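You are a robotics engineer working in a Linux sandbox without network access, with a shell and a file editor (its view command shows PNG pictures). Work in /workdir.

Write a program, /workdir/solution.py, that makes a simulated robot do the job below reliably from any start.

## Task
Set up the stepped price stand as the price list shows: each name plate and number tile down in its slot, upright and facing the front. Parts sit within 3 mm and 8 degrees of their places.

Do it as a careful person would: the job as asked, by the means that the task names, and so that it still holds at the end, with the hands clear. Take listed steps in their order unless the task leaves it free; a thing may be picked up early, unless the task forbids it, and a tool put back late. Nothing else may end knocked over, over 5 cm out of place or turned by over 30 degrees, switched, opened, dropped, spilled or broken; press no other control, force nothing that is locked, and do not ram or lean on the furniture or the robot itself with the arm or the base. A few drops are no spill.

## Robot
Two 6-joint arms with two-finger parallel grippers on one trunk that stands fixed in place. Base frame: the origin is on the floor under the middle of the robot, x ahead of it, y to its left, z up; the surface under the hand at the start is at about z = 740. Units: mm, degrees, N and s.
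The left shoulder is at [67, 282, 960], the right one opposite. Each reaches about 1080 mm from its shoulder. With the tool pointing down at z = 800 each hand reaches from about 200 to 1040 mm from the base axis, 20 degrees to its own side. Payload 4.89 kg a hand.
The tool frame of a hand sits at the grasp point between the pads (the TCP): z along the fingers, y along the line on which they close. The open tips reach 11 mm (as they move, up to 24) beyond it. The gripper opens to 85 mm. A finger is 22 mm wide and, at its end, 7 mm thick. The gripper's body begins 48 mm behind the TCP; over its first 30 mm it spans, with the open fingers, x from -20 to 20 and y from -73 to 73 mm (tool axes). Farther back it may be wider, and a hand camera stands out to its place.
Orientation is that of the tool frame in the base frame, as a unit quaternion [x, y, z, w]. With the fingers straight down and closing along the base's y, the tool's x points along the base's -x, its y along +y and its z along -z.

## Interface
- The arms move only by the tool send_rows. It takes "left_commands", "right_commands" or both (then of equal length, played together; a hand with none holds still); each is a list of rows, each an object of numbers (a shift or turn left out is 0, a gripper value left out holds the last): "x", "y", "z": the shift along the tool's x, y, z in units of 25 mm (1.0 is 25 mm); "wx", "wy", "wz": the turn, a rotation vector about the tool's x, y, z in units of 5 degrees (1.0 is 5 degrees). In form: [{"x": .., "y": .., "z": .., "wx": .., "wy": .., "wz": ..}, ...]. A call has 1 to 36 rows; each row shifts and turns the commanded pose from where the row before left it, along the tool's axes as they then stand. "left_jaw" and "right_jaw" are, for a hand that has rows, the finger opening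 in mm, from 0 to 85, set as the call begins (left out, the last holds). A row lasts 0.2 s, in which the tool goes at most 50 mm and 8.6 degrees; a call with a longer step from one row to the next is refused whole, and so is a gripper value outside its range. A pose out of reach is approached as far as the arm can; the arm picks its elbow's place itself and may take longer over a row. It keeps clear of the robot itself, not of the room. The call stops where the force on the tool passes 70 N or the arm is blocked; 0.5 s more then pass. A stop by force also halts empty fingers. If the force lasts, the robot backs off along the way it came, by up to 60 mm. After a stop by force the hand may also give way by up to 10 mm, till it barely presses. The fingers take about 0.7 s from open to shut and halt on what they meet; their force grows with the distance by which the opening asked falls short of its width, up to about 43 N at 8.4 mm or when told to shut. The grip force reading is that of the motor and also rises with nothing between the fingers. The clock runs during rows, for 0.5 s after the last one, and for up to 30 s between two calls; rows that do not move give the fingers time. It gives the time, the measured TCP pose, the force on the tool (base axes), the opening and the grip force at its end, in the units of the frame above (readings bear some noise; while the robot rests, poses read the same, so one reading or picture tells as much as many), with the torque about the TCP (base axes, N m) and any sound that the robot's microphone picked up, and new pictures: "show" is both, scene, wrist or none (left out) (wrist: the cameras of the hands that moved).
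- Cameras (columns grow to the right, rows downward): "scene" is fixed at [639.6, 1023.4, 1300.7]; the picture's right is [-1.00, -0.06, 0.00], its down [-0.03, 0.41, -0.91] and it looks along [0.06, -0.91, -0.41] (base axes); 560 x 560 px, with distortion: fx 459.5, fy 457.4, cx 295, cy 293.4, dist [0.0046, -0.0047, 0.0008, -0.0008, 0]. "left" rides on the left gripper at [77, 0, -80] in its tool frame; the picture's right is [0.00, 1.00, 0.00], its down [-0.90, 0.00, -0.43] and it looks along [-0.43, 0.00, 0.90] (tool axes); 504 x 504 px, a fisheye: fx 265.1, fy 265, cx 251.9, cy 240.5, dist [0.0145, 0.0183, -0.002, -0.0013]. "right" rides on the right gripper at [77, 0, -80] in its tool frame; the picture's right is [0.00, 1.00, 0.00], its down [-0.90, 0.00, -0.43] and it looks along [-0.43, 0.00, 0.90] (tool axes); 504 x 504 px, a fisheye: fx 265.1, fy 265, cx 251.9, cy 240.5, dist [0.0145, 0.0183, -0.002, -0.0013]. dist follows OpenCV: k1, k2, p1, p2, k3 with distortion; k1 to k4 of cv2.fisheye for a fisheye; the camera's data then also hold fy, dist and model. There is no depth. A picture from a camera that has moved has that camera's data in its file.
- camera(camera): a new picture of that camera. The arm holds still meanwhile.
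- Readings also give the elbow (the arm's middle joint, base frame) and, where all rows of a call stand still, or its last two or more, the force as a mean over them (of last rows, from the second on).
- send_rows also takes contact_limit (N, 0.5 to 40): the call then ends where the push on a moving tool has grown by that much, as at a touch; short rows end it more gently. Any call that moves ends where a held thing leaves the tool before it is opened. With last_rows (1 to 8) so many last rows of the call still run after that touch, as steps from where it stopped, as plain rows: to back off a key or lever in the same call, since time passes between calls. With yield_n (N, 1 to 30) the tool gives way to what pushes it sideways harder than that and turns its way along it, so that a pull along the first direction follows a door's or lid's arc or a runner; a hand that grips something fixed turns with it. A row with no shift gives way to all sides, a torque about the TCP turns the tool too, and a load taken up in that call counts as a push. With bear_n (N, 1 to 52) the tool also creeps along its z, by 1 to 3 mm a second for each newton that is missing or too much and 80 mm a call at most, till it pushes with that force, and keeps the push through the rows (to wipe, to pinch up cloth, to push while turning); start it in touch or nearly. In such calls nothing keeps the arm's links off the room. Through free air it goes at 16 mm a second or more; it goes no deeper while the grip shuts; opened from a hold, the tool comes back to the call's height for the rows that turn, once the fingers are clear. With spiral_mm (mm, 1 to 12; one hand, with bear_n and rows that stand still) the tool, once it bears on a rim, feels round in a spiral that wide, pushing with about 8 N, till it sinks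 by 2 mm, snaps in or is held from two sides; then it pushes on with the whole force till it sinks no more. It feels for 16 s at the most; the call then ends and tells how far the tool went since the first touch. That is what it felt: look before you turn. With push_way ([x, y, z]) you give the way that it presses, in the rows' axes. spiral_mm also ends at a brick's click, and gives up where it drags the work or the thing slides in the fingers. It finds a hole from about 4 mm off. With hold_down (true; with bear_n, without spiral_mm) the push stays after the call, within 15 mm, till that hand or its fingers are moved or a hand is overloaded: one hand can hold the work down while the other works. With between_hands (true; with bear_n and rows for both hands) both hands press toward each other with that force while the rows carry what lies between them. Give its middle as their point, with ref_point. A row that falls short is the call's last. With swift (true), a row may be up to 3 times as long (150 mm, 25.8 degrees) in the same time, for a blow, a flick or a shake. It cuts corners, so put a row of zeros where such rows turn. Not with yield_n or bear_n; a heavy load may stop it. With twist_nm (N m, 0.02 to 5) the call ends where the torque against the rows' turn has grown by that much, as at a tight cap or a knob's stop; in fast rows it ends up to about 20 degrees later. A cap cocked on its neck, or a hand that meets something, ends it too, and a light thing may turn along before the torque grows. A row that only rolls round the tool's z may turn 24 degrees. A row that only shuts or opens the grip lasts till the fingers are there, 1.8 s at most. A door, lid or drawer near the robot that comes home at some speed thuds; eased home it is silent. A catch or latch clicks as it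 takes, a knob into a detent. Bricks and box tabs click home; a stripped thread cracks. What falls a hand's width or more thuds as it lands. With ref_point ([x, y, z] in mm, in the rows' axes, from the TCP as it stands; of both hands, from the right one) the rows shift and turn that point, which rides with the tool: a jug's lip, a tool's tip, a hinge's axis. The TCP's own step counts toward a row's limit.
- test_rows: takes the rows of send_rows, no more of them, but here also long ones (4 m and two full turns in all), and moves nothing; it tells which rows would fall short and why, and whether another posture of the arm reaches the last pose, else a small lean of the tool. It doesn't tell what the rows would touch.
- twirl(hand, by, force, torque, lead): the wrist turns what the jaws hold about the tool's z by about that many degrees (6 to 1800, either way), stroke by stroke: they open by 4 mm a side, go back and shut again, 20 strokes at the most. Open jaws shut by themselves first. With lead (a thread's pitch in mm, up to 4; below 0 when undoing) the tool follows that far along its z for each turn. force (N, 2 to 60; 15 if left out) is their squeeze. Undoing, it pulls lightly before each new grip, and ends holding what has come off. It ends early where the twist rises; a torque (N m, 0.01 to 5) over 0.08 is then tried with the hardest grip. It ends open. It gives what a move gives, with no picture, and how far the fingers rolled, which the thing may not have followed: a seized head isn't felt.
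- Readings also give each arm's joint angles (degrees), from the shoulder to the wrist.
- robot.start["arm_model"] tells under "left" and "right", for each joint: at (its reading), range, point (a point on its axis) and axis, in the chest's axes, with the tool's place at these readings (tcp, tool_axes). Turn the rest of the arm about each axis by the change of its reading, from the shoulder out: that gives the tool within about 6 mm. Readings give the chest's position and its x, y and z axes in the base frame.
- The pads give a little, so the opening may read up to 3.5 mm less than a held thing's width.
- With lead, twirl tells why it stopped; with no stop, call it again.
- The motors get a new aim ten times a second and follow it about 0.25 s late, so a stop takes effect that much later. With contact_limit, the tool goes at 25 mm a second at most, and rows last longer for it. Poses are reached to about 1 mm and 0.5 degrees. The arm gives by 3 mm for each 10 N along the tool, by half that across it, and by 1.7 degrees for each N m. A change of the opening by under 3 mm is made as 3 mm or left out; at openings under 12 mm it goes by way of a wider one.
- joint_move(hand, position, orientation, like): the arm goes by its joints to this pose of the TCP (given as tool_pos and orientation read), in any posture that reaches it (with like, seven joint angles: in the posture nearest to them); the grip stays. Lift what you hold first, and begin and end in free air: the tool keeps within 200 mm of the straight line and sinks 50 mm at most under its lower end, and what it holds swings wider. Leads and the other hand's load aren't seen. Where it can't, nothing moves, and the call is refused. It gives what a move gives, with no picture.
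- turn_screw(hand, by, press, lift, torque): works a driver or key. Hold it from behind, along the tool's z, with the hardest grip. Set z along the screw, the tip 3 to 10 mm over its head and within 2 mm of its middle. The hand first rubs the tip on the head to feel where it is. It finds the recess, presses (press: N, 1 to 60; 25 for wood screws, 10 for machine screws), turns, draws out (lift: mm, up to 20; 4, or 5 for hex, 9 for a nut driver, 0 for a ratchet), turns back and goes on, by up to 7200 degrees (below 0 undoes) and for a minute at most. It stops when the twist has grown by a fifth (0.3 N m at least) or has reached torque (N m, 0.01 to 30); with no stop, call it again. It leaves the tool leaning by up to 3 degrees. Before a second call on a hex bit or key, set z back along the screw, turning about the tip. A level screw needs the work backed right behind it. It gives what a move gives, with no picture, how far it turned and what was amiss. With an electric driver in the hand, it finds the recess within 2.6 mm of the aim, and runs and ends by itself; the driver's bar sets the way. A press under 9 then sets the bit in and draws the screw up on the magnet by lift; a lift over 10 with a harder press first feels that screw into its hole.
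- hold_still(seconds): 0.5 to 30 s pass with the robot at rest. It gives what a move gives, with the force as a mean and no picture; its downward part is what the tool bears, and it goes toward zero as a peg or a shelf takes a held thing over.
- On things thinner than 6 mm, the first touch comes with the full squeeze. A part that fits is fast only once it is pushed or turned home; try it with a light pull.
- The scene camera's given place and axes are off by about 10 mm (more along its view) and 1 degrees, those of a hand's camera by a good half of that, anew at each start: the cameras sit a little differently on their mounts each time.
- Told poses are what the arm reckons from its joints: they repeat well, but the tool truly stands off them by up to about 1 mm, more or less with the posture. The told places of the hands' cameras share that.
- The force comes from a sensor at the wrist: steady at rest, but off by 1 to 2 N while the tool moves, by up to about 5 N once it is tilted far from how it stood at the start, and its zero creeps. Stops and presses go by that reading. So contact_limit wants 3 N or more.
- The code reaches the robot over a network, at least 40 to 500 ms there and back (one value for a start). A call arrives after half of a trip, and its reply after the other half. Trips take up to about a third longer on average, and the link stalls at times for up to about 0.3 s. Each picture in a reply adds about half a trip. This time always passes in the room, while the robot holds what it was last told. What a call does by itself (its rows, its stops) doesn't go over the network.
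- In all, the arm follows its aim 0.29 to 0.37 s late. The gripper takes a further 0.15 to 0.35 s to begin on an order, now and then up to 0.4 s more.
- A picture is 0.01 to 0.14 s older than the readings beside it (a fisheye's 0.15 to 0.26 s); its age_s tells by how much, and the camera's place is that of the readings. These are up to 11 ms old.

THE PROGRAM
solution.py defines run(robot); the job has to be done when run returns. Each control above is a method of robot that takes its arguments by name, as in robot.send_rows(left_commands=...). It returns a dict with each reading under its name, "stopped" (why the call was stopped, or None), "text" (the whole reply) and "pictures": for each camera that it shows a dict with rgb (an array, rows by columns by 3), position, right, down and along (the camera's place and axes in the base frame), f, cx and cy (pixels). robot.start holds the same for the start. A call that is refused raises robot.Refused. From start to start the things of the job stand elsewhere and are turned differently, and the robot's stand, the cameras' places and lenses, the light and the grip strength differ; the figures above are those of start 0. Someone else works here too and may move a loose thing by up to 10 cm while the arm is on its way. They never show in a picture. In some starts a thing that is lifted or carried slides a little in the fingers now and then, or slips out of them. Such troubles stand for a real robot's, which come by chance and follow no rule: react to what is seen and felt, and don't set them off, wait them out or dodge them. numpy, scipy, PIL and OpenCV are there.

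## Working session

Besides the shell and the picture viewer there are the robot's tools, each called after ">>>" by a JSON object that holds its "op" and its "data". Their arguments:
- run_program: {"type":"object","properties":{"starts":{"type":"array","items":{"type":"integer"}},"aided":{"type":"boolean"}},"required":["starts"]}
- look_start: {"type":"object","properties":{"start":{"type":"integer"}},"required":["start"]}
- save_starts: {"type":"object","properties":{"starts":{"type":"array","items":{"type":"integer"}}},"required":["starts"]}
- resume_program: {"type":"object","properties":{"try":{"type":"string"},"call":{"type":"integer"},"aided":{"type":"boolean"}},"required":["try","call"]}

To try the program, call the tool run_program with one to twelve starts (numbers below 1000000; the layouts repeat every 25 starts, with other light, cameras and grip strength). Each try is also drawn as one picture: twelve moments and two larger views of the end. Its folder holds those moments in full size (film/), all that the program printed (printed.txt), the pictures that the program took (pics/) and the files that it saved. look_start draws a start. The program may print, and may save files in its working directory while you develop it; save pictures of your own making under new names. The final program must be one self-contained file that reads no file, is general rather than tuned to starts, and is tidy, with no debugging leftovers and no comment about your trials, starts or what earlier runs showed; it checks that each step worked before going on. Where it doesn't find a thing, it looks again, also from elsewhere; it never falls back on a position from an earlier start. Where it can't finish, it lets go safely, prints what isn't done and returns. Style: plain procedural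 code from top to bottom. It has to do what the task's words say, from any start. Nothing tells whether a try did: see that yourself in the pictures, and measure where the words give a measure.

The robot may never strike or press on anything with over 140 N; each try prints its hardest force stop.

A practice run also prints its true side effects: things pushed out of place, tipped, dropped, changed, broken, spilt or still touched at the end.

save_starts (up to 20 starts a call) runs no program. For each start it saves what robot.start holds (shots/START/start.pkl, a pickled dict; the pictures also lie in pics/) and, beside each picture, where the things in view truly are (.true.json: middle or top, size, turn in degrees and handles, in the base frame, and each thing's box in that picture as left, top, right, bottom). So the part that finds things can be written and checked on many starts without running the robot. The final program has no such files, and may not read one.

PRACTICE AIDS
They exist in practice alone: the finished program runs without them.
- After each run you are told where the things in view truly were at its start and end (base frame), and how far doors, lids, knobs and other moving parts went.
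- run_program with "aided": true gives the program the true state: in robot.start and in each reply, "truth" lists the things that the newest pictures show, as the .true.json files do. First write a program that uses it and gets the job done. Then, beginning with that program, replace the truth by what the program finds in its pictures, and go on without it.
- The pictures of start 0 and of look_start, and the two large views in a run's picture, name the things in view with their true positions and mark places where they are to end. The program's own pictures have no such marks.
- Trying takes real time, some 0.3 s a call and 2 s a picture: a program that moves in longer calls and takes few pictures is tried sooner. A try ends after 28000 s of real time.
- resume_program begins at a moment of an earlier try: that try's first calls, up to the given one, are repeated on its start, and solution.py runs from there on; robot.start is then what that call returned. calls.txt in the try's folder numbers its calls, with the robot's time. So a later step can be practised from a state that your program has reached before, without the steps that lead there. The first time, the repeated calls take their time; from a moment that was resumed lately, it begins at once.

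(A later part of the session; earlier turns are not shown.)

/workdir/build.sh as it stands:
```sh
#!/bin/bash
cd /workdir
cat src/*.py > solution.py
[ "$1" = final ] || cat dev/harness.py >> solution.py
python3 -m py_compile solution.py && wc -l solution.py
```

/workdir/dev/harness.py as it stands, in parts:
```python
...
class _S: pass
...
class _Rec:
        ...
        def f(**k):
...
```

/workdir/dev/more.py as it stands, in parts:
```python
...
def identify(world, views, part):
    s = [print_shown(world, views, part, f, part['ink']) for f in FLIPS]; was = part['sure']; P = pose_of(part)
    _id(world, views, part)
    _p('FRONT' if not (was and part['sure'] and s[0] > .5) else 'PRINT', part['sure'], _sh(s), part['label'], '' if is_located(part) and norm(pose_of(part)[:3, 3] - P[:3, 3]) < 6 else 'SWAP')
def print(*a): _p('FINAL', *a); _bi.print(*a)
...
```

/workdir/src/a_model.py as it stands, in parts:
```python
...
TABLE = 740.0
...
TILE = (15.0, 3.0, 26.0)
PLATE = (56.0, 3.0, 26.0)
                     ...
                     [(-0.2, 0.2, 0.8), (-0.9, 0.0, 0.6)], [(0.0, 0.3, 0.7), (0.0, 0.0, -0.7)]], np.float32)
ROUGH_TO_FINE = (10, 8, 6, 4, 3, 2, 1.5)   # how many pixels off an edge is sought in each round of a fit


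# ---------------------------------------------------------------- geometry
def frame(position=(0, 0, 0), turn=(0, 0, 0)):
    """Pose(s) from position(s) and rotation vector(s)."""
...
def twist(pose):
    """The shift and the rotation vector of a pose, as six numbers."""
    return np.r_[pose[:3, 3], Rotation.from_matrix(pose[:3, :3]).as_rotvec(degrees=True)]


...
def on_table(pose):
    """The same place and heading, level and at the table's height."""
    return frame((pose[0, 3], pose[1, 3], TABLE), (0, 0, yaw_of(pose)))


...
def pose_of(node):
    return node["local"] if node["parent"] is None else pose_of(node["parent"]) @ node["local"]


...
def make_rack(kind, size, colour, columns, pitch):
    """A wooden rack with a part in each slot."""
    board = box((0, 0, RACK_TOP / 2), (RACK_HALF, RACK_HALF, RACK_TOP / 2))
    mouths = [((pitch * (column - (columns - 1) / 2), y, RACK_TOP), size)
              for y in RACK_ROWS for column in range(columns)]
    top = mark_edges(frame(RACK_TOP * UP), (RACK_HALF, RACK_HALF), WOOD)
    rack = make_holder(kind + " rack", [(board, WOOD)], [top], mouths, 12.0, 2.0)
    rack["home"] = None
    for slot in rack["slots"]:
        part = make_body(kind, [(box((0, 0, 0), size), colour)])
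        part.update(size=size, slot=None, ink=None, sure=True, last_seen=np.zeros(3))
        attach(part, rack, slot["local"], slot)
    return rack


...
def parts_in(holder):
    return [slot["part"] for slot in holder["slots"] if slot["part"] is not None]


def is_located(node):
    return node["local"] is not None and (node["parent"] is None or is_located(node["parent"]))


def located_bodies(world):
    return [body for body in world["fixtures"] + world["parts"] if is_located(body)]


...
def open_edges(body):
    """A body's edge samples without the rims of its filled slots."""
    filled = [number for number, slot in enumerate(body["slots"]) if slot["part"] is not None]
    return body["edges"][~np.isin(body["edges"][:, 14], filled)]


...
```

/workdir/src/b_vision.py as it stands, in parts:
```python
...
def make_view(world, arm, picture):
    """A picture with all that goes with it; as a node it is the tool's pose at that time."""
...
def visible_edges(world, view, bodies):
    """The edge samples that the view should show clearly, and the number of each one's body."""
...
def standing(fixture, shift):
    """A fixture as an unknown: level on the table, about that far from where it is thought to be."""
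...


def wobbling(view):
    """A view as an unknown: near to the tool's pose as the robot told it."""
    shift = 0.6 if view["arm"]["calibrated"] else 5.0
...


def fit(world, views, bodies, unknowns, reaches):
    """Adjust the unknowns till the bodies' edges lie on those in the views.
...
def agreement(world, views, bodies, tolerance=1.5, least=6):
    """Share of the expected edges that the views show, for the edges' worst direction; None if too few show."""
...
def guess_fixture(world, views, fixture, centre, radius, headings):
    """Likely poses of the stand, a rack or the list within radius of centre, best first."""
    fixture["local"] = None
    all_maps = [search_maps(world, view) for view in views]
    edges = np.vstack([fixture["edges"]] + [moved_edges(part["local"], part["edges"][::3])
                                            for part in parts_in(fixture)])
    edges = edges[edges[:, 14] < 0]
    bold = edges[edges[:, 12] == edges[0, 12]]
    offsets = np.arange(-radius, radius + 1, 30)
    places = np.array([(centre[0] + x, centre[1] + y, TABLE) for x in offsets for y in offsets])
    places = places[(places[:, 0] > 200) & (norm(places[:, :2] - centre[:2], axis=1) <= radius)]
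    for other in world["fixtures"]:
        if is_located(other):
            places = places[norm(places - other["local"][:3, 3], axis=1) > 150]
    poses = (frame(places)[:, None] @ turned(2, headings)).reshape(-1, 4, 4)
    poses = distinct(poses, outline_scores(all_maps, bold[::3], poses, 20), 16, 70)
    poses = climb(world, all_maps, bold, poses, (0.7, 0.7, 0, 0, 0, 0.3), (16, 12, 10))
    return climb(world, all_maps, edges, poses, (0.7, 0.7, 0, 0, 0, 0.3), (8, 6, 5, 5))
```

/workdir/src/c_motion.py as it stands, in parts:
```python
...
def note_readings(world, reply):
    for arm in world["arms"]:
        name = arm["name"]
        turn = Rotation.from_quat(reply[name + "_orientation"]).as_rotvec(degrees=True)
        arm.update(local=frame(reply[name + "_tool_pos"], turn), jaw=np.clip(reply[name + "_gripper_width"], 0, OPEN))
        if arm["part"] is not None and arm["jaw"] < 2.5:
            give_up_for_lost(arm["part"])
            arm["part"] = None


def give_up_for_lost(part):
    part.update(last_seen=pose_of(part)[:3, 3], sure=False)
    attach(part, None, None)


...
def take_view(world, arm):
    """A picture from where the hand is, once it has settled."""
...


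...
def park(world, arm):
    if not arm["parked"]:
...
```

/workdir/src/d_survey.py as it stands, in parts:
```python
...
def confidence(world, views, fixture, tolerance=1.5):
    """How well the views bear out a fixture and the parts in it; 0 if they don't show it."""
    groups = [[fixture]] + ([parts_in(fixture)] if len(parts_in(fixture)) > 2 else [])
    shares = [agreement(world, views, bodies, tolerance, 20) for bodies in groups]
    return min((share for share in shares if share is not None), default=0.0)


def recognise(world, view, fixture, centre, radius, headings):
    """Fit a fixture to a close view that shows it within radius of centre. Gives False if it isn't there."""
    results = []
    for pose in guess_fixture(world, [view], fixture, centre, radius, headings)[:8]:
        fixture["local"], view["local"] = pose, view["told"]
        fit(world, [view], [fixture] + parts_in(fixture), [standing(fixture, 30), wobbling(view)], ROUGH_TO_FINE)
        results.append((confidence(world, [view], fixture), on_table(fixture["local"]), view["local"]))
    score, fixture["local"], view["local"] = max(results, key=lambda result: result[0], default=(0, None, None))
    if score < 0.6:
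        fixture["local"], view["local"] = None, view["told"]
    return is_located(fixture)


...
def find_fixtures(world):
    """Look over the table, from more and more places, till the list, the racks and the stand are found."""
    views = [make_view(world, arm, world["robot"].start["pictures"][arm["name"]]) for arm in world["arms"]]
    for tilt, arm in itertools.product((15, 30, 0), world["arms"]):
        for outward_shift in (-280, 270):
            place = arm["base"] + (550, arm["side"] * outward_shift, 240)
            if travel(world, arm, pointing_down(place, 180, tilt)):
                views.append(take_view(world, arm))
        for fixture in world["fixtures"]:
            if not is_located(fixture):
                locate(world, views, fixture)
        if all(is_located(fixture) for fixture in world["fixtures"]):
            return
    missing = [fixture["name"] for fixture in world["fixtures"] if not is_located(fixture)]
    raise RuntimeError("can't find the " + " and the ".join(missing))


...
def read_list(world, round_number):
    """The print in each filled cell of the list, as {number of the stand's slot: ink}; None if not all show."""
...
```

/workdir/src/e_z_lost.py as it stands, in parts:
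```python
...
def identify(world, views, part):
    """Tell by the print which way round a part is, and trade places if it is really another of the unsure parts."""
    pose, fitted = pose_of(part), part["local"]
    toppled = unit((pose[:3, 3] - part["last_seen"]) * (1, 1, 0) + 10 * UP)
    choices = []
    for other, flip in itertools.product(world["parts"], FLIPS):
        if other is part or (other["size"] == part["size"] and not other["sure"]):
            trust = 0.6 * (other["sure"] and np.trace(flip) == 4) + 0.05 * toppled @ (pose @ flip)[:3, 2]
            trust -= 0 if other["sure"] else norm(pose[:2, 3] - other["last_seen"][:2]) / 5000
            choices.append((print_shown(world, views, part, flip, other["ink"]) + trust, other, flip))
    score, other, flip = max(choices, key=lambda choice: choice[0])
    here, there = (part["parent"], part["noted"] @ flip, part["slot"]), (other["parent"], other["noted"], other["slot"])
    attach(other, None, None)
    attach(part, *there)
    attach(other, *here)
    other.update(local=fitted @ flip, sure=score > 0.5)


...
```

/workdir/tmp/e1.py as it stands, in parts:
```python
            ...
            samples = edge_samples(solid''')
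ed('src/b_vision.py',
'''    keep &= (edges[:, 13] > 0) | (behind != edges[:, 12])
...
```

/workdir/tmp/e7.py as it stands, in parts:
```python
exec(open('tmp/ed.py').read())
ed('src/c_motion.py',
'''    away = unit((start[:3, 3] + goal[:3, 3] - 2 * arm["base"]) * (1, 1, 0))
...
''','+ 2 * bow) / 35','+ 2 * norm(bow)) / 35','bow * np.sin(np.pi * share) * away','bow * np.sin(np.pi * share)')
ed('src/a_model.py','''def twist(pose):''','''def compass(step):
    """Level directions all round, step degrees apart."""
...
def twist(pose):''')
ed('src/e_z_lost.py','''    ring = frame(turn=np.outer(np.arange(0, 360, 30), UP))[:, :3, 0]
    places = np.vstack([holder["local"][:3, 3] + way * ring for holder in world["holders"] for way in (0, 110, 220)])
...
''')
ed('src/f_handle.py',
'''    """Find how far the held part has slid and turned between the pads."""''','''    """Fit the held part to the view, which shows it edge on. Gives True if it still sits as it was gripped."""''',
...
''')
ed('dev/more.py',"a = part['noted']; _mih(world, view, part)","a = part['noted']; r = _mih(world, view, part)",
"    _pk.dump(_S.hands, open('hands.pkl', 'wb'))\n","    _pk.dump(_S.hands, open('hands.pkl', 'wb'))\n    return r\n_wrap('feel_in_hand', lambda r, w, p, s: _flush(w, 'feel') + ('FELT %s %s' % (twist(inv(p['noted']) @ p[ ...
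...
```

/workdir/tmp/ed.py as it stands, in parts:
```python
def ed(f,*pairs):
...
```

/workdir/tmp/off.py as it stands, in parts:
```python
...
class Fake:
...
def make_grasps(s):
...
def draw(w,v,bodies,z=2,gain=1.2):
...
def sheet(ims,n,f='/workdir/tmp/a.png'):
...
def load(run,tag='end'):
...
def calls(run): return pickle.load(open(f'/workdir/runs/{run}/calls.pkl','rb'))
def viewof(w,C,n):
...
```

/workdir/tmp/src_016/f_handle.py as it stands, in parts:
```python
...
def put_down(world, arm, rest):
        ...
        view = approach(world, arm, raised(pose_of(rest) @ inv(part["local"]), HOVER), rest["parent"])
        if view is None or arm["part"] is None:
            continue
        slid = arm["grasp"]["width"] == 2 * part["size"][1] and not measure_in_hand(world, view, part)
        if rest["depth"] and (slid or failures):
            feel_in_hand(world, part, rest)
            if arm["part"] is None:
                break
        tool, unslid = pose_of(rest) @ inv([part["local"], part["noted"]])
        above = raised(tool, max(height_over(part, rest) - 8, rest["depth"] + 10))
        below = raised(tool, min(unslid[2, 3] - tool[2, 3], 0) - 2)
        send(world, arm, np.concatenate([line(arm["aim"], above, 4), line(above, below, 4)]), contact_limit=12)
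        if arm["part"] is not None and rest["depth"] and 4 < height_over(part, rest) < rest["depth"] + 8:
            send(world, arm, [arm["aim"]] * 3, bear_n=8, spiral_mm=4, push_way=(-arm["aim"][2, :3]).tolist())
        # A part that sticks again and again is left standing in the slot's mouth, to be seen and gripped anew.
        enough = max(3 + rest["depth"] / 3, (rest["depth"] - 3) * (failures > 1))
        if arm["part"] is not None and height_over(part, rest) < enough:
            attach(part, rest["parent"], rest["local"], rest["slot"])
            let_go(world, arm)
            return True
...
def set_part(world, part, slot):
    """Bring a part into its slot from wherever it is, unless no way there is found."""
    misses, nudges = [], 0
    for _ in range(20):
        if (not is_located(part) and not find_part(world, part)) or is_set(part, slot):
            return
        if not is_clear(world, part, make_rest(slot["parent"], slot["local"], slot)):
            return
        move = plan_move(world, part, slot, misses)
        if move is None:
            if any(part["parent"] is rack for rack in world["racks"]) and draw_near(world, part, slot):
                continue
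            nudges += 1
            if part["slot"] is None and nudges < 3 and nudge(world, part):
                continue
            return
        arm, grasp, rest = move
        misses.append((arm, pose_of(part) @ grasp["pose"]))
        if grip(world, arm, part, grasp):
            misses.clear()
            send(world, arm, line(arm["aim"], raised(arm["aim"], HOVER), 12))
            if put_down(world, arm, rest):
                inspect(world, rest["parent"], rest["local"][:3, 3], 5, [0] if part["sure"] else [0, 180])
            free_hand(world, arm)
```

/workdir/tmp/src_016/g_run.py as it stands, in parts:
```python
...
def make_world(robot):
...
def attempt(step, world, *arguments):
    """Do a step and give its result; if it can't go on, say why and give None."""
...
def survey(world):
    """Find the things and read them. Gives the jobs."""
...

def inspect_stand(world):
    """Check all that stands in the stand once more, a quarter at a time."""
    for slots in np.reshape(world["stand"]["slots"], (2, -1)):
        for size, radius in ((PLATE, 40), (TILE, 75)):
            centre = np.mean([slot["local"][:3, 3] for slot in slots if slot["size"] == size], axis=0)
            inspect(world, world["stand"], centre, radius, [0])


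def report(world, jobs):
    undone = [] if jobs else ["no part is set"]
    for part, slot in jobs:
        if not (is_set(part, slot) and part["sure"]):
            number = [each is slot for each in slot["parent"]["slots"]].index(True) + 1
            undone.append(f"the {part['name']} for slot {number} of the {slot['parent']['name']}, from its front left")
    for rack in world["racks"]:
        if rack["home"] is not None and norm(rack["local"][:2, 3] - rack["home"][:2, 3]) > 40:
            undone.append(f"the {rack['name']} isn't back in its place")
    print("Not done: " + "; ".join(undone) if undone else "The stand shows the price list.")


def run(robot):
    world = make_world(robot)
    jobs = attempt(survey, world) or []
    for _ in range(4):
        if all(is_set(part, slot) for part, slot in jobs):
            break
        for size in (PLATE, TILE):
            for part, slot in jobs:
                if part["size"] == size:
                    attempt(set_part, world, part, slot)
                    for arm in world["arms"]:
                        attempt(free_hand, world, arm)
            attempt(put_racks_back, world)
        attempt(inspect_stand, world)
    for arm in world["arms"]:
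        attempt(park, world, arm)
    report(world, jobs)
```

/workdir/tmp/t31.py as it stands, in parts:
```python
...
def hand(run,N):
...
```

```bash
cd /workdir && cat tmp/vs.py tmp/off.py; head -24 runs/018_start127/log.txt | cut -c1-160; grep -h "< calibrate" runs/015_start2/log.txt | cut -c1-150; python3 tmp/vs.py 3 500 018_start127:3,5,8,12,46,55
```

```text
import sys,cv2,numpy as np
# usage: vs.py cols size run:idx,idx ...
n=int(sys.argv[1]);z=int(sys.argv[2]);ims=[]
for a in sys.argv[3:]:
    r,ii=a.split(':')
    for i in ii.split(','):
        im=cv2.imread(f'/workdir/runs/{r}/v{int(i):03d}.jpg')
        if z<0: im=im[504+z//2:504-z//2,504+z//2:504-z//2].copy();cv2.putText(im,r[4:]+' '+i,(4,16),0,.55,(0,255,0),1)
        else: im=cv2.resize(im,(z,z),interpolation=cv2.INTER_AREA)
        ims.append(im)
while len(ims)%n: ims.append(ims[0]*0)
cv2.imwrite('/workdir/tmp/a.png',np.vstack([np.hstack(ims[r:r+n]) for r in range(0,len(ims),n)]))
import pickle,glob,time,json,sys
exec(''.join(open(f).read() for f in sorted(glob.glob('/workdir/src/*.py'))))
np.set_printoptions(suppress=True,precision=2,linewidth=200)
def truth(i):
    T=json.load(open(f'/workdir/shots/{i%25}/pics/000_scene.true.json'))['things'];d={}
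    for t in T: d.setdefault(t['name'],frame((*t['centre'][:2],740),(0,0,t['yaw'])))
    return [d['number four tile']@frame((0,200,0)),d['number four tile'],d['burger name plate']@frame((-67.5,0,0)),d['stepped price stand']]
class Fake:
    Refused=ValueError
    def __init__(q,s): q.start=s;q.r=dict(s)
    def send_rows(q,**k):
        h='left' if 'left_commands' in k else 'right'
        P=frame(q.r[h+'_tool_pos'],Rotation.from_quat(q.r[h+'_orientation']).as_rotvec(degrees=True))
        for r in k[h+'_commands']:
            v=np.array(list(r.values()));assert norm(v[:3])<2 and norm(v[3:])*5<8.6,v
            P=P@frame(v[:3]*25,v[3:]*5)
        q.r[h+'_tool_pos']=P[:3,3];q.r[h+'_orientation']=Rotation.from_matrix(P[:3,:3]).as_quat();q.r['stopped']=None
        if h+'_jaw' in k: q.r[h+'_gripper_width']=max(k[h+'_jaw'],6)
        return q.r
_G={}
_mg=make_grasps
def make_grasps(s):
    if s not in _G: _G[s]=_mg(s)
    return _G[s]
def layout(i):
    w=make_world(Fake(pickle.load(open(f'/workdir/shots/{i%25}/start.pkl','rb'))))
    for f,t in zip(w['fixtures'],truth(i)): f['local']=t
    w['arms'][0]['calibrated']=True;park(w,w['arms'][1])
    N=list('000112345567899')+['CHOPP','QUILO','COXINHA','X-SALADA','MARMITEX','PASTEL']
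    W=['COXINHA',None,'7','2','5','X-SALADA','1','3','8','0','MARMITEX','1','9','5','0','QUILO','6','4','9','0'];jobs=[]
    for p,n in zip(w['parts'],N): p['label']=n
    for s,n in zip(w['stand']['slots'],W):
        if n: k=N.index(n);N[k]='';jobs.append((w['parts'][k],s))
    return w,sorted(jobs,key=lambda j:j[0]['size']!=PLATE)
def lean(T): return np.degrees(np.arccos(min(1,-T[2,2])))
def draw(w,v,bodies,z=2,gain=1.2):
    im=cv2.resize(np.clip(v['rgb']*gain,0,255).astype('u1'),None,fx=z,fy=z,interpolation=cv2.INTER_CUBIC)
    e,_=visible_edges(w,v,bodies)
    if len(e):
        m,_=measure_edges(v,e,2)
        for p,k in zip(project(v,e[:,:3]),m): cv2.circle(im,tuple(int(q) for q in np.rint((p+.5)*z-.5)),2 if z>2 else 1,(0,255,0) if abs(k)<1.5 else (255,0,255),-1)
    return im
def sheet(ims,n,f='/workdir/tmp/a.png'):
    ims=list(ims)
    while len(ims)%n: ims.append(ims[0]*0)
    cv2.imwrite(f,np.vstack([np.hstack(ims[r:r+n]) for r in range(0,len(ims),n)])[:,:,::-1])
def load(run,tag='end'):
    w,x=pickle.load(open(f'/workdir/runs/{run}/snap_{tag}.pkl','rb'));w['grasps']={s:make_grasps(s) for s in (TILE,PLATE)}
    for p in w['parts']:
        p.setdefault('noted',p['local']);p.setdefault('sure',True)
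    w['list']['colours'][:]=UNKNOWN
    R=[make_rack("tile", TILE, WHITE, 5, 53.0), make_rack("plate", PLATE, YELLOW, 2, 135.0)]
    for a,b in zip(w['fixtures']+w['parts'],[make_price_list()]+R+[make_stand()]+parts_in(R[0])+parts_in(R[1])): a['edges']=b['edges']
    return w,x
def calls(run): return pickle.load(open(f'/workdir/runs/{run}/calls.pkl','rb'))
def viewof(w,C,n):
    r=C[n][2]
    for a in w['arms']: a['part']=None
    note_readings(w,r);h=list(r['pictures'])[0];v=make_view(w,w['arms'][h=='right'],r['pictures'][h]);v['n']=n;return v
< make_world <<run_path>._Rec object at 0x7eff1401bcb0>  =   t=0 cpu=0.3
> locate  [viewNone,viewNone,view3,view5] price list 
  < look_at  arr(636, 3) [-158.61   82.31  420.  ] lowest=1070.00 = view8 left stray [-25.  52.  -1.] lean 31 t=29 cpu=0.1
  < confidence  [view8] price list  = 0.42  t=29 cpu=0.0
  < confidence  [view8] price list  = 0.14  t=29 cpu=0.0
  < confidence  [view8] price list  = 0.19  t=29 cpu=0.0
  < confidence  [view8] price list  = 0.00  t=29 cpu=0.0
  < confidence  [view8] price list  = 0.00  t=29 cpu=0.0
  < confidence  [view8] price list  = 0.00  t=29 cpu=0.0
  < confidence  [view8] price list  = 0.00  t=29 cpu=0.0
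  < confidence  [view8] price list  = 0.00  t=29 cpu=0.0
  < look_at  arr(636, 3) [-179.87  111.09  420.  ] lowest=1070.00 = view12 right stray [-0.  0.  2.] lean 12 t=46 cpu=0.1
  < confidence  [view12] price list  = 0.33  t=46 cpu=0.0
  < confidence  [view12] price list  = 0.34  t=46 cpu=0.0
  < confidence  [view12] price list  = 0.38  t=46 cpu=0.0
  < confidence  [view12] price list  = 0.64  t=46 cpu=0.0
  < confidence  [view12] price list  = 0.00  t=46 cpu=0.0
  < confidence  [view12] price list  = 0.27  t=46 cpu=0.0
  < confidence  [view12] price list  = 0.00  t=46 cpu=0.0
  < confidence  [view12] price list  = 0.00  t=46 cpu=0.0
< locate = None price list [ 894.6 -572.7  740.    26.3] t=46 cpu=2.6
> locate  [viewNone,viewNone,view3,view5,view8,view12] tile rack 
  < look_at  arr(334, 3) [-110.38   45.12  420.  ] lowest=1070.00 = view14 right stray [1. 0. 2.] lean 6 t=54 cpu=0.1
  < confidence  [view14] tile rack  = 1.00  t=54 cpu=0.0
< calibrate = None MOUNT [ 3.77  1.89 -5.61 -0.38  0.16 -0.22] price list [ 788.5 -403.4  740.2 -130.3] | tile rack [ 552.1 -229.5  739.5   43.9] | pl
    < calibrate = None MOUNT [-1.62 -6.19 -6.77 -0.71  0.45  0.2 ] price list [ 790.5 -403.3  739.5 -130. ] | tile rack [ 552.6 -229.4  740.  -135.9] 
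```

View /workdir/tmp/a.png

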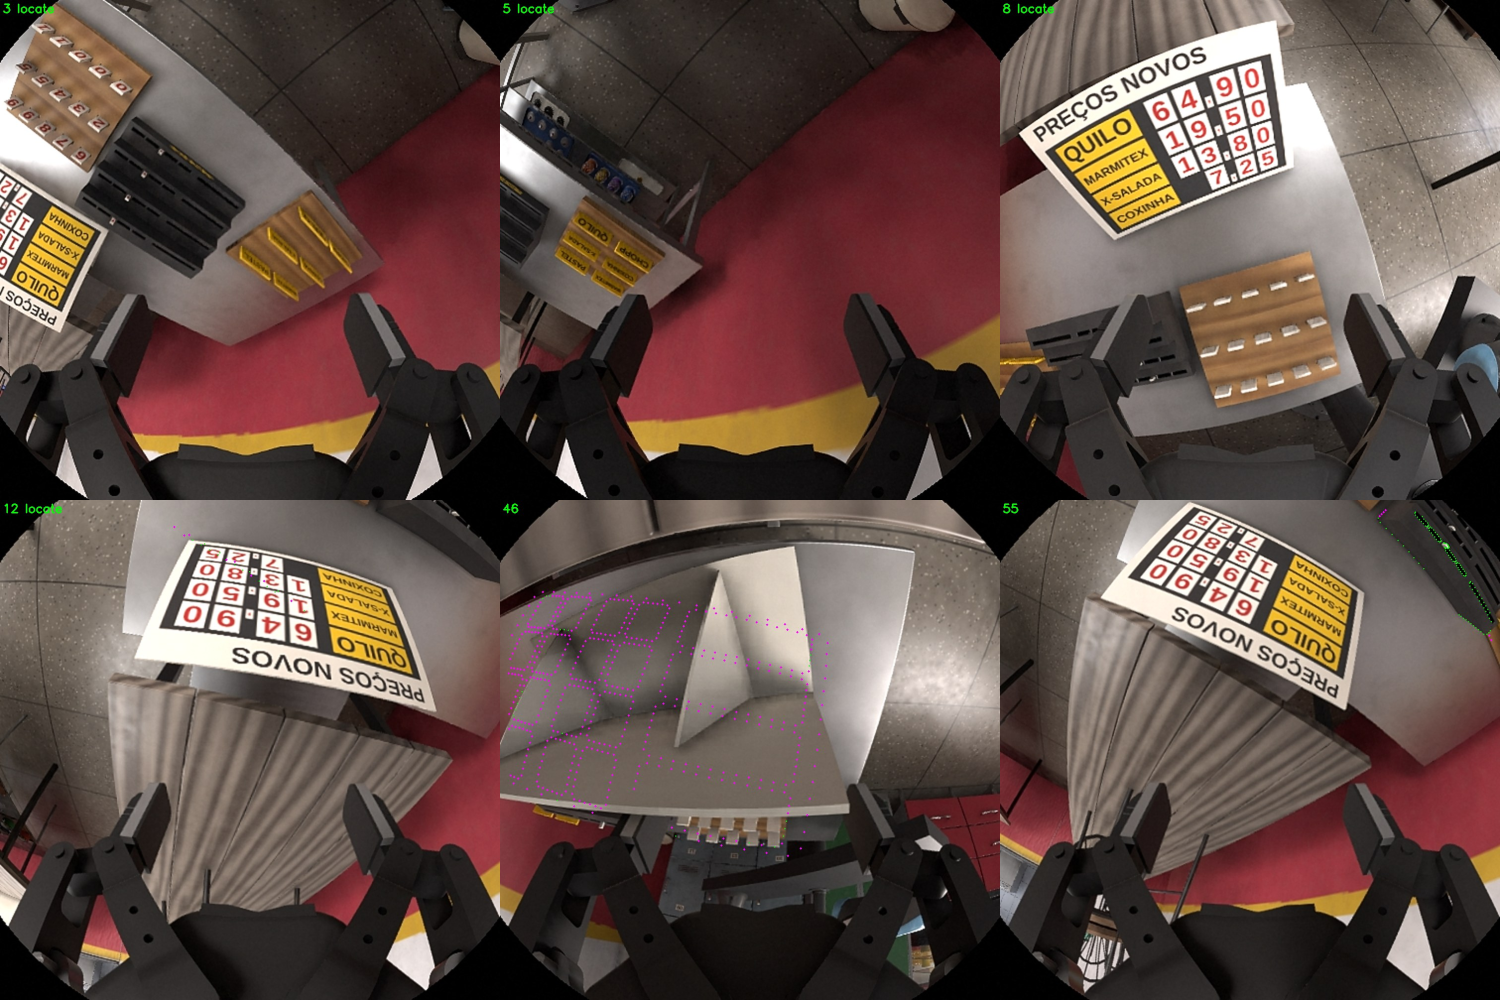

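```bash
cd /workdir && cat > tmp/t34.py <<'E'
exec(open('tmp/off.py').read())
run='018_start127';C=calls(run);w=make_world(Fake(C[0][2]));S=w['list'];ims=[]
for n,c in ((8,(793,-411,740)),(12,(899,-555,740))):
    v=viewof(w,C,n)
    for rep in range(2):
      for k,pose in enumerate(guess_fixture(w,[v],S,np.array(c),120,np.arange(0,360,15))[:8]):
        S['local'],v['local']=pose,v['told']
        fit(w,[v],[S],[standing(S,30),wobbling(v)],ROUGH_TO_FINE)
        print(n,twist(pose)[[0,1,5]].round(),twist(S['local'])[[0,1,5]].round(),twist(inv(v['told'])@v['local']).round(1),'%.2f'%confidence(w,[v],S),len(visible_edges(w,v,[S])[0]))
        if k==0 and rep==0 and n==8: ims.append(draw(w,v,[S],2,1))
    S['local'],v['local']=frame((789,-403,740),(0,0,-130.2)),v['told']
    if n==8: ims.append(draw(w,v,[S],2,1))
    fit(w,[v],[S],[standing(S,30),wobbling(v)],ROUGH_TO_FINE)
    print('true',twist(S['local'])[[0,1,5]].round(),twist(inv(v['told'])@v['local']).round(1),confidence(w,[v],S),len(visible_edges(w,v,[S])[0]))
    if n==8: ims.append(draw(w,v,[S],2,1))
sheet([i[:560,:640] for i in ims],3)
E
python3 tmp/t34.py
```

```text
8 [ 796. -407. -128.] [ 788. -398. -129.] [-5.  -0.1  9.2 -0.2 -0.9 -0.1] 0.96 636
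8 [ 768. -443. -129.] [ 761. -433. -129.] [-4.9 -0.1  8.9 -0.1 -0.9 -0.1] 0.55 636
8 [ 807. -422. -121.] [ 782. -404. -125.] [-4.9 -0.5 10.2 -1.  -2.1 -0.7] 0.32 636
8 [ 755. -398.   44.] [ 754. -397.   46.] [ 0.2 -0.  -0.2  0.   0.1  0. ] 0.21 35
8 [ 698. -474.   53.] [ 685. -464.   45.] [ 0.4 -0.1  0.2  0.   0.  -0.1] 0.11 50
8 [ 692. -470.   -1.] [ 692. -469.   -2.] [ 0.  0.  0.  0.  0. -0.] 0.00 7
8 [ 763. -502.   88.] [ 762. -502.   88.] [ 0. -0.  0.  0.  0.  0.] 0.00 13
8 [ 703. -471.   30.] [ 703. -471.   30.] [-0.  0.  0. -0.  0. -0.] 0.00 0
8 [ 797. -407. -129.] [ 788. -398. -129.] [-5.  -0.1  9.2 -0.2 -0.9 -0.1] 0.96 636
8 [ 759. -453. -129.] [ 755. -450. -129.] [-5.  -0.1  8.5 -0.1  0.  -0.1] 0.49 636
8 [ 702. -470.   55.] [ 689. -460.   45.] [ 0.4 -0.1  0.2  0.1  0.  -0.1] 0.10 51
8 [ 755. -410.   75.] [ 753. -396.   79.] [ 0.2  0.1  0.4 -0.1  0.   0. ] 0.03 42
8 [ 764. -498.   87.] [ 763. -498.   87.] [ 0. -0.  0.  0.  0.  0.] 0.00 4
8 [ 703. -471.    0.] [ 703. -471.    0.] [-0.  0.  0. -0.  0. -0.] 0.00 0
8 [ 703. -471.   30.] [ 703. -471.   30.] [-0.  0.  0. -0.  0. -0.] 0.00 0
8 [ 763. -411.   45.] [ 763. -411.   45.] [-0.  0.  0. -0.  0. -0.] 0.00 0
true [ 788. -398. -129.] [-5.1  0.   9.1 -0.2 -0.9 -0.1] 0.9616372104131837 636
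12 [ 900. -501.  134.] [ 896. -497.  135.] [-1.2  0.2 -4.9  0.   0.3  0. ] 0.33 77
12 [ 905. -430.  163.] [ 902. -428.  164.] [ 0.7 -0.2  3.6  0.1 -0.1 -0. ] 0.31 56
12 [ 870. -563.   74.] [ 868. -562.   70.] [-0.   0.   0.1 -0.   0.  -0. ] 0.00 13
12 [ 895. -551.  104.] [ 897. -547.  107.] [-0.  -0.1  0.   0.   0.   0. ] 0.29 23
12 [ 896. -570.   31.] [ 897. -572.   26.] [-0.   0.1 -0.3  0.  -0.  -0. ] 0.33 21
12 [ 927. -638.   -1.] [ 927. -613.    6.] [-0.4 -0.6  0.   0.1 -0.1  0.1] 0.00 10
12 [ 898. -466.   74.] [ 898. -465.   73.] [-0.  0.  0. -0. -0. -0.] 0.00 14
12 [ 840. -639.   -4.] [ 841. -625.    2.] [-0.2 -0.3 -0.   0.1 -0.   0. ] 0.33 21
12 [ 899. -501.  135.] [ 903. -503.  135.] [-0.9  0.2 -4.7  0.  -0.1 -0. ] 0.35 81
12 [ 865. -546.   74.] [ 866. -543.   73.] [-0.  -0.1 -0.1 -0.  -0.  -0. ] 0.34 46
12 [ 880. -644.   92.] [ 884. -642.   94.] [-0.9  0.1 -4.5  0.   0.1  0. ] 0.31 34
12 [ 898. -554.  105.] [ 896. -555.  106.] [ 0.1  0.   0.4  0.  -0.   0. ] 0.24 30
12 [ 894. -571.   30.] [ 893. -567.   29.] [-0.  -0.1  0.2 -0.   0.  -0. ] 0.35 24
12 [ 898. -423.  159.] [ 905. -433.  159.] [-0.3  0.3 -2.9 -0.1  0.2  0. ] 0.35 35
12 [ 899. -443.   78.] [ 896. -442.   80.] [-0.1  0.   0.   0.  -0.   0. ] 0.00 5
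12 [ 839. -645.    0.] [ 839. -645.    0.] [ 0. -0.  0. -0. -0. -0.] 0.00 0
true [ 791. -402. -129.] [ 0.3 -0.1  1.3  0.9  0.2 -0.2] 0.9795298558682224 470
```

View /workdir/tmp/a.png

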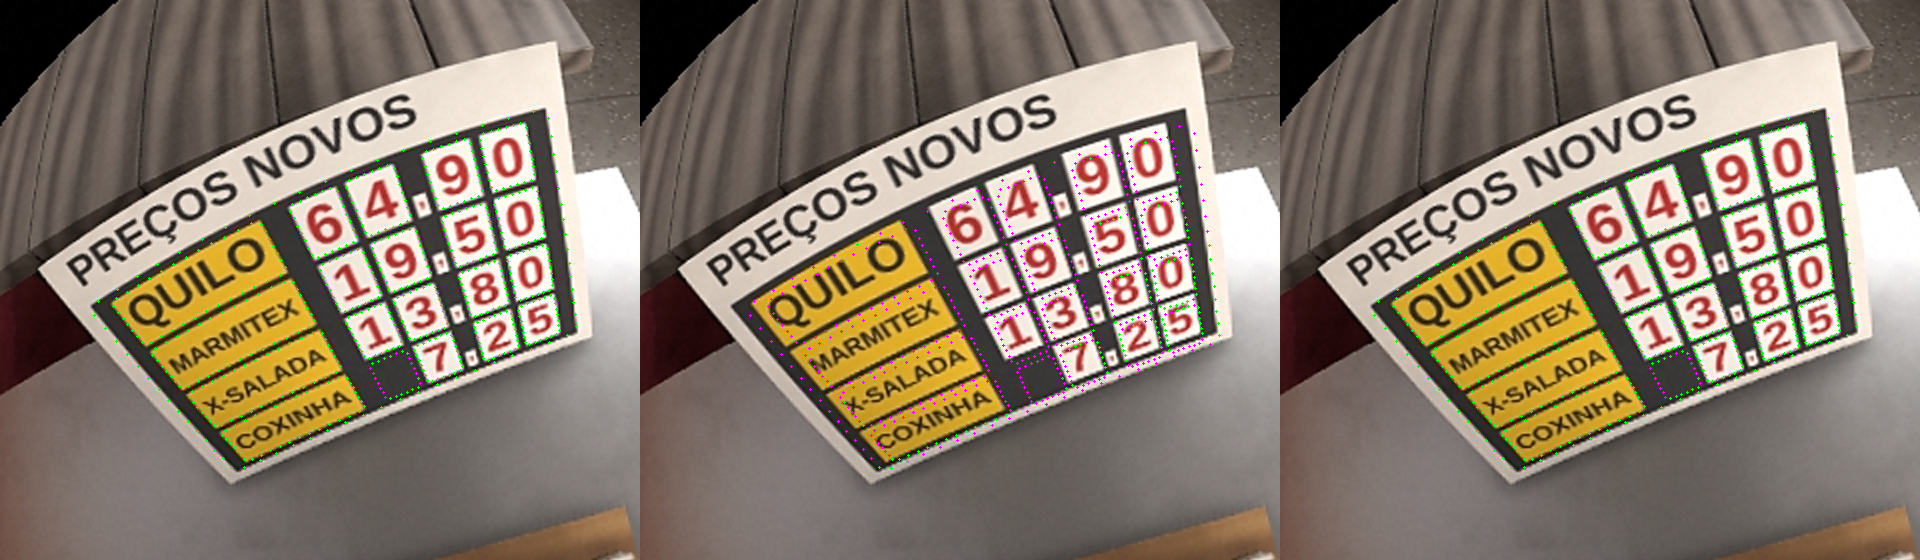

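```bash
cd /workdir && cat > tmp/t35.py <<'E'
exec(open('tmp/off.py').read())
import re,os
from multiprocessing import Pool
def gather():
    out=[]
    for d in sorted(glob.glob('runs/01[2-9]*')):
        run=d[5:];s=open(d+'/log.txt').read().split('> calibrate')[0];C=calls(run);items=[]
        for name,body,res in re.findall(r'> locate .*? (price list|tile rack|plate rack|stand) \n(.*?)< locate = None (.*?) t=',s,re.S):
            m=re.search(name+r' \[(.*?)\]',res)
            if not m: continue
            p=[float(x) for x in m.group(1).split()];n=int(re.findall(r'= view(\d+)',body)[-1])
            if run=='018_start127' and name=='price list': p,n=[788,-398,740,-129],8
            items.append((name,n,p,body.count('look_at')))
        out.append((run,{n:C[n] for n in [0]+[i[1] for i in items]},items))
    pickle.dump(out,open('tmp/t35.pkl','wb'))
if not os.path.exists('tmp/t35.pkl'): gather()
def one(a):
    run,C,items=a;w=make_world(Fake(C[0][2]));res=[]
    for name,n,p,looks in items:
        F=next(f for f in w['fixtures'] if f['name']==name);T=frame(p[:3],(0,0,p[3]));r=''
        v=viewof(w,C,n)
        if len(sys.argv)<3 or sys.argv[2] in name:
          for k in range(int(sys.argv[1])):
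            v['local']=v['told']
            ok=recognise(w,v,F,T[:3,3]+w['random'].normal(size=3)*(25,25,0),120,np.arange(0,360,15))
            r+='-' if not ok else '.' if norm(F['local'][:3,3]-T[:3,3])<12 else 'X'
        F['local']=T;v['local']=v['told']
        res.append('%s %d %s %d/%d'%(name[:5],looks,r,len(visible_edges(w,v,[F])[0]),len(visible_edges(w,v,parts_in(F))[0]) if parts_in(F) else 0))
    return run+' '+' | '.join(res)
for s in (TILE,PLATE): make_grasps(s)
with Pool(2) as P:
    for l in P.imap(one,pickle.load(open('tmp/t35.pkl','rb'))): print(l,flush=True)
E
time OMP_NUM_THREADS=1 OPENBLAS_NUM_THREADS=1 python3 tmp/t35.py 4
```

```text
012_start23 price 1 .-.. 636/0 | tile  1 .... 64/261 | plate 1 .... 61/152 | stand 1 -... 535/0
012_start26 price 1 .... 636/0 | tile  1 .... 64/252 | plate 1 .... 62/138 | stand 1 .... 554/0
012_start3 price 1 -... 636/0 | tile  1 .... 64/261 | plate 1 .... 62/138 | stand 1 .... 553/0
012_start51 price 1 .... 636/0 | tile  1 .... 64/255 | plate 1 .... 62/138 | stand 1 .... 553/0
012_start7 price 1 .... 636/0 | tile  1 .... 61/258 | plate 1 .... 62/138 | stand 1 .... 548/0
012_start9 price 1 .... 636/0 | tile  1 .... 61/280 | plate 1 .... 61/140 | stand 1 X... 544/0
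013_start0 price 1 .... 636/0 | tile  1 .... 64/261 | plate 1 .... 61/138 | stand 1 .... 551/0
013_start1 price 1 .... 636/0 | plate 1 .... 62/138 | stand 1 .... 553/0 | tile  1 .... 64/252
013_start3 price 1 -... 636/0 | tile  1 .... 64/261 | plate 1 .... 62/138 | stand 1 .... 553/0
013_start4 price 1 .... 636/0 | tile  1 .... 64/252 | plate 1 .... 61/138 | stand 1 .... 554/0
014_start0 price 1 .... 636/0 | tile  1 .... 62/259 | plate 1 .... 61/138 | stand 1 .... 554/0
014_start1 price 1 .... 636/0 | plate 1 .... 62/138 | stand 1 .... 554/0 | tile  1 .... 64/253
014_start6 price 1 .... 636/0 | tile  1 .... 64/280 | plate 1 .... 61/152 | stand 1 .... 548/0
014_start7 price 1 ...- 636/0 | tile  1 .... 61/258 | plate 1 .... 62/138 | stand 1 .... 548/0
015_start19 price 1 ..-. 636/0 | tile  1 .... 64/254 | plate 1 .... 61/138 | stand 1 .... 557/0
015_start2 price 1 .... 636/0 | tile  1 .... 64/261 | plate 1 .... 61/139 | stand 1 .... 559/0
015_start21 price 1 .... 636/0 | tile  1 .... 64/280 | plate 1 .... 61/138 | stand 1 .... 548/0
015_start5 price 1 .... 636/0 | tile  1 .... 61/274 | plate 1 .... 61/141 | stand 1 .... 560/0
016_start10 price 1 .... 636/0 | tile  1 .... 63/261 | plate 1 .... 62/138 | stand 1 .... 552/0
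016_start17 price 1 .... 636/0 | tile  1 .... 64/255 | plate 1 .... 61/138 | stand 1 .... 554/0
016_start8 price 1 .... 636/0 | tile  1 .... 64/261 | plate 1 .... 61/138 | stand 1 .... 556/0
017_start110 price 1 .... 636/0 | tile  1 .... 64/262 | plate 1 .... 62/138 | stand 1 .... 552/0
017_start111 price 1 .... 629/0 | tile  1 .... 61/258 | plate 1 .... 61/142 | stand 1 .... 560/0
017_start112 price 1 .... 636/0 | tile  1 .... 62/259 | plate 1 .... 62/138 | stand 1 .... 555/0
017_start113 price 1 .... 636/0 | tile  1 .... 61/255 | plate 1 .... 61/141 | stand 1 .... 556/0
017_start114 price 1 .... 636/0 | tile  1 .... 61/280 | plate 1 .... 61/138 | stand 1 .... 564/0
017_start115 price 1 .... 636/0 | tile  1 .... 64/261 | plate 1 .... 62/138 | stand 1 .... 561/0
018_start116 price 2 .... 636/0 | tile  1 .... 61/261 | plate 1 .... 61/152 | stand 1 .... 560/0
018_start117 price 1 .... 636/0 | tile  1 .... 64/274 | plate 1 .... 61/138 | stand 1 .... 552/0
018_start118 price 1 .... 636/0 | tile  1 .... 64/253 | plate 1 .... 61/138 | stand 1 ...- 543/0
018_start119 price 1 ...- 636/0 | tile  1 .... 64/254 | plate 1 .... 61/152 | stand 1 .... 557/0
018_start120 price 1 .... 636/0 | tile  1 .... 61/280 | plate 1 .... 61/142 | stand 1 .... 559/0
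018_start121 price 1 .... 636/0 | tile  1 .... 62/260 | plate 1 .... 61/138 | stand 1 .... 548/0
018_start122 price 1 .... 636/0 | tile  1 .... 62/260 | plate 1 .... 61/138 | stand 1 .... 553/0
018_start123 price 1 .... 636/0 | tile  1 .... 64/261 | plate 1 .... 61/138 | stand 1 ...- 545/0
018_start124 price 1 ...- 636/0 | tile  1 .... 64/280 | plate 1 .... 61/141 | stand 1 .... 547/0
018_start125 price 1 .... 636/0 | tile  1 .... 63/261 | plate 1 .... 61/138 | stand 1 .... 552/0
018_start127 price 2 .-.- 636/0 | tile  1 .... 64/261 | plate 1 .... 61/141 | stand 1 .... 560/0
018_start128 price 1 .... 636/0 | tile  1 .... 64/261 | plate 1 .... 62/138 | stand 1 .... 553/0
real	2m13.136s
user	4m3.461s
sys	0m3.302s
```

```bash
cd /workdir && grep -n '"sure"\|sure=' src/*.py | cut -c1-150 && python3 - <<'E'
exec(open('tmp/ed.py').read())
ed('src/d_survey.py','''    groups = [[fixture]] + ([parts_in(fixture)] if len(parts_in(fixture)) > 2 else [])
    shares = [agreement(world, views, bodies, tolerance, 20) for bodies in groups]
''','''    shares = [agreement(world, views, [fixture], tolerance, max(20, len(open_edges(fixture)) / 6))]
    if len(parts_in(fixture)) > 2:
        shares.append(agreement(world, views, parts_in(fixture), tolerance, 10 + 4 * len(parts_in(fixture))))
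''','''0 if they don't show it."""''','''0 if they show too little of it."""''',
'''    results = []
    for pose in guess_fixture(world, [view], fixture, centre, radius, headings)[:8]:
        fixture["local"], view["local"] = pose, view["told"]
        fit(world, [view], [fixture] + parts_in(fixture), [standing(fixture, 30), wobbling(view)], ROUGH_TO_FINE)
        results.append((confidence(world, [view], fixture), on_table(fixture["local"]), view["local"]))
    score, fixture["local"], view["local"] = max(results, key=lambda result: result[0], default=(0, None, None))
    if score < 0.6:
        fixture["local"], view["local"] = None, view["told"]
    return is_located(fixture)
''','''    results = [(0.6, None, view["told"])]
    for _ in range(3):
        for pose in guess_fixture(world, [view], fixture, centre, radius, headings)[:8]:
            fixture["local"], view["local"] = pose, view["told"]
            fit(world, [view], [fixture] + parts_in(fixture), [standing(fixture, 30), wobbling(view)], ROUGH_TO_FINE)
            results.append((confidence(world, [view], fixture), on_table(fixture["local"]), view["local"]))
        score, fixture["local"], view["local"] = max(results, key=lambda result: result[0])
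        if score > 0.85:
            break
    return is_located(fixture)
''','''    views = [make_view(world, arm, world["robot"].start["pictures"][arm["name"]]) for arm in world["arms"]]
''','''    views = [take_view(world, arm) for arm in world["arms"]]
''')
ed('src/b_vision.py','''    offsets = np.arange(-radius, radius + 1, 30)
    places = np.array([(centre[0] + x, centre[1] + y, TABLE) for x in offsets for y in offsets])
''','''    grid = centre[:2, None] + np.arange(-radius, radius + 1, 30) + world["random"].uniform(-15, 15, (2, 1))
    places = np.array([(x, y, TABLE) for x, y in itertools.product(*grid)])
''')
ed('src/g_run.py','''def inspect_stand(world):''','''def survey_afresh(world):
    """Forget where the things were thought to be, and begin again."""
    for arm in world["arms"]:
        park(world, arm)
    for fixture in world["fixtures"]:
        fixture["local"] = None
    return survey(world)


def inspect_stand(world):''','attempt(survey, world) or []','attempt(survey, world) or attempt(survey_afresh, world) or []',
'and part["sure"]):','and is_sure(part)):')
ed('src/a_model.py','sure=True,','trust=FULL_TRUST,','''def located_bodies(world):''','''def is_sure(part):
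    """Whether it is known which part this is and which way round."""
    return part["trust"] > FULL_TRUST - 0.1


def located_bodies(world):''','''ROUGH_TO_FINE = (10, 8, 6, 4, 3, 2, 1.5)   # how many pixels off an edge is sought in each round of a fit
''','''ROUGH_TO_FINE = (10, 8, 6, 4, 3, 2, 1.5)   # how many pixels off an edge is sought in each round of a fit
FULL_TRUST = 0.6                           # weight of what is known of a part, against 1 for a clear view of its print
''')
ed('src/c_motion.py','sure=False)','trust=0.0)','''            give_up_for_lost(arm["part"])
            arm["part"] = None
''','''            print(f"A {arm['part']['name']} slipped out of the {name} hand.")
            give_up_for_lost(arm["part"])
            arm["part"] = None
''')
ed('src/f_handle.py','if part["sure"] else','if is_sure(part) else','''        tool, unslid = pose_of(rest) @ inv([part["local"], part["noted"]])
''','''        tool, unslid = pose_of(rest) @ inv([part["local"], part["noted"]])
        if not failures and norm(tool[:3, 3] - unslid[:3, 3]) > 4:
            print(f"A {part['name']} slid in the fingers.")
''')
ed('src/e_z_lost.py','''        if other is part or (other["size"] == part["size"] and not other["sure"]):
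            trust = 0.6 * (other["sure"] and np.trace(flip) == 4) + 0.05 * toppled @ (pose @ flip)[:3, 2]
            trust -= 0 if other["sure"] else norm(pose[:2, 3] - other["last_seen"][:2]) / 5000
''','''        if other is part or (other["size"] == part["size"] and not is_sure(other)):
            trust = part["trust"] * (other is part and np.trace(flip) == 4) + 0.05 * toppled @ (pose @ flip)[:3, 2]
            trust -= 0 if is_sure(other) else norm(pose[:2, 3] - other["last_seen"][:2]) / 5000
''','''    other.update(local=fitted @ flip, sure=score > 0.5)
''','''    part["trust"] = 0.0
    other.update(local=fitted @ flip, trust=np.clip(score, 0.15, FULL_TRUST))
''')
ed('tmp/off.py',"p.setdefault('sure',True)","p.setdefault('trust',.6*p.get('sure',True))")
ed('dev/more.py',"part['sure']","is_sure(part)")
E
awk 'length > 120 {print FILENAME":"FNR": "length}' src/*.py; grep -n sure dev/inject*.py tmp/drop.py; ./build.sh; time OMP_NUM_THREADS=1 OPENBLAS_NUM_THREADS=1 python3 tmp/t35.py 8 | grep -E '[-X]\.|\.[-X]'
```

```text
src/a_model.py:234:        part.update(size=size, slot=None, ink=None, sure=True, last_seen=np.zeros(3))
src/c_motion.py:14:    part.update(last_seen=pose_of(part)[:3, 3], sure=False)
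src/e_z_lost.py:69:        if other is part or (other["size"] == part["size"] and not other["sure"]):
src/e_z_lost.py:70:            trust = 0.6 * (other["sure"] and np.trace(flip) == 4) + 0.05 * toppled @ (pose @ flip)[:3, 2]
src/e_z_lost.py:71:            trust -= 0 if other["sure"] else norm(pose[:2, 3] - other["last_seen"][:2]) / 5000
src/e_z_lost.py:78:    other.update(local=fitted @ flip, sure=score > 0.5)
src/f_handle.py:257:                inspect(world, rest["parent"], rest["local"][:3, 3], 5, [0] if part["sure"] else [0, 180])
src/g_run.py:43:        if not (is_set(part, slot) and part["sure"]):
1820 solution.py
012_start23 price 1 ........ 636/0 | tile  1 ........ 64/261 | plate 1 ........ 61/152 | stand 1 ....-... 535/0
real	4m48.019s
user	9m3.902s
sys	0m15.788s
```

```bash
cd /workdir && cat > dev/inject.py <<'E'
_rj = read_jobs; _S.once = int(_tm.time() * 1000) % 4 == 0
def read_jobs(world):
    if _S.once:
        _S.once = False; read_list(world, 0); raise RuntimeError('INJECTED survey failure')
    return _rj(world)
E
rm -rf runs/012* runs/013*; ./build.sh
```

```text
1820 solution.py
```

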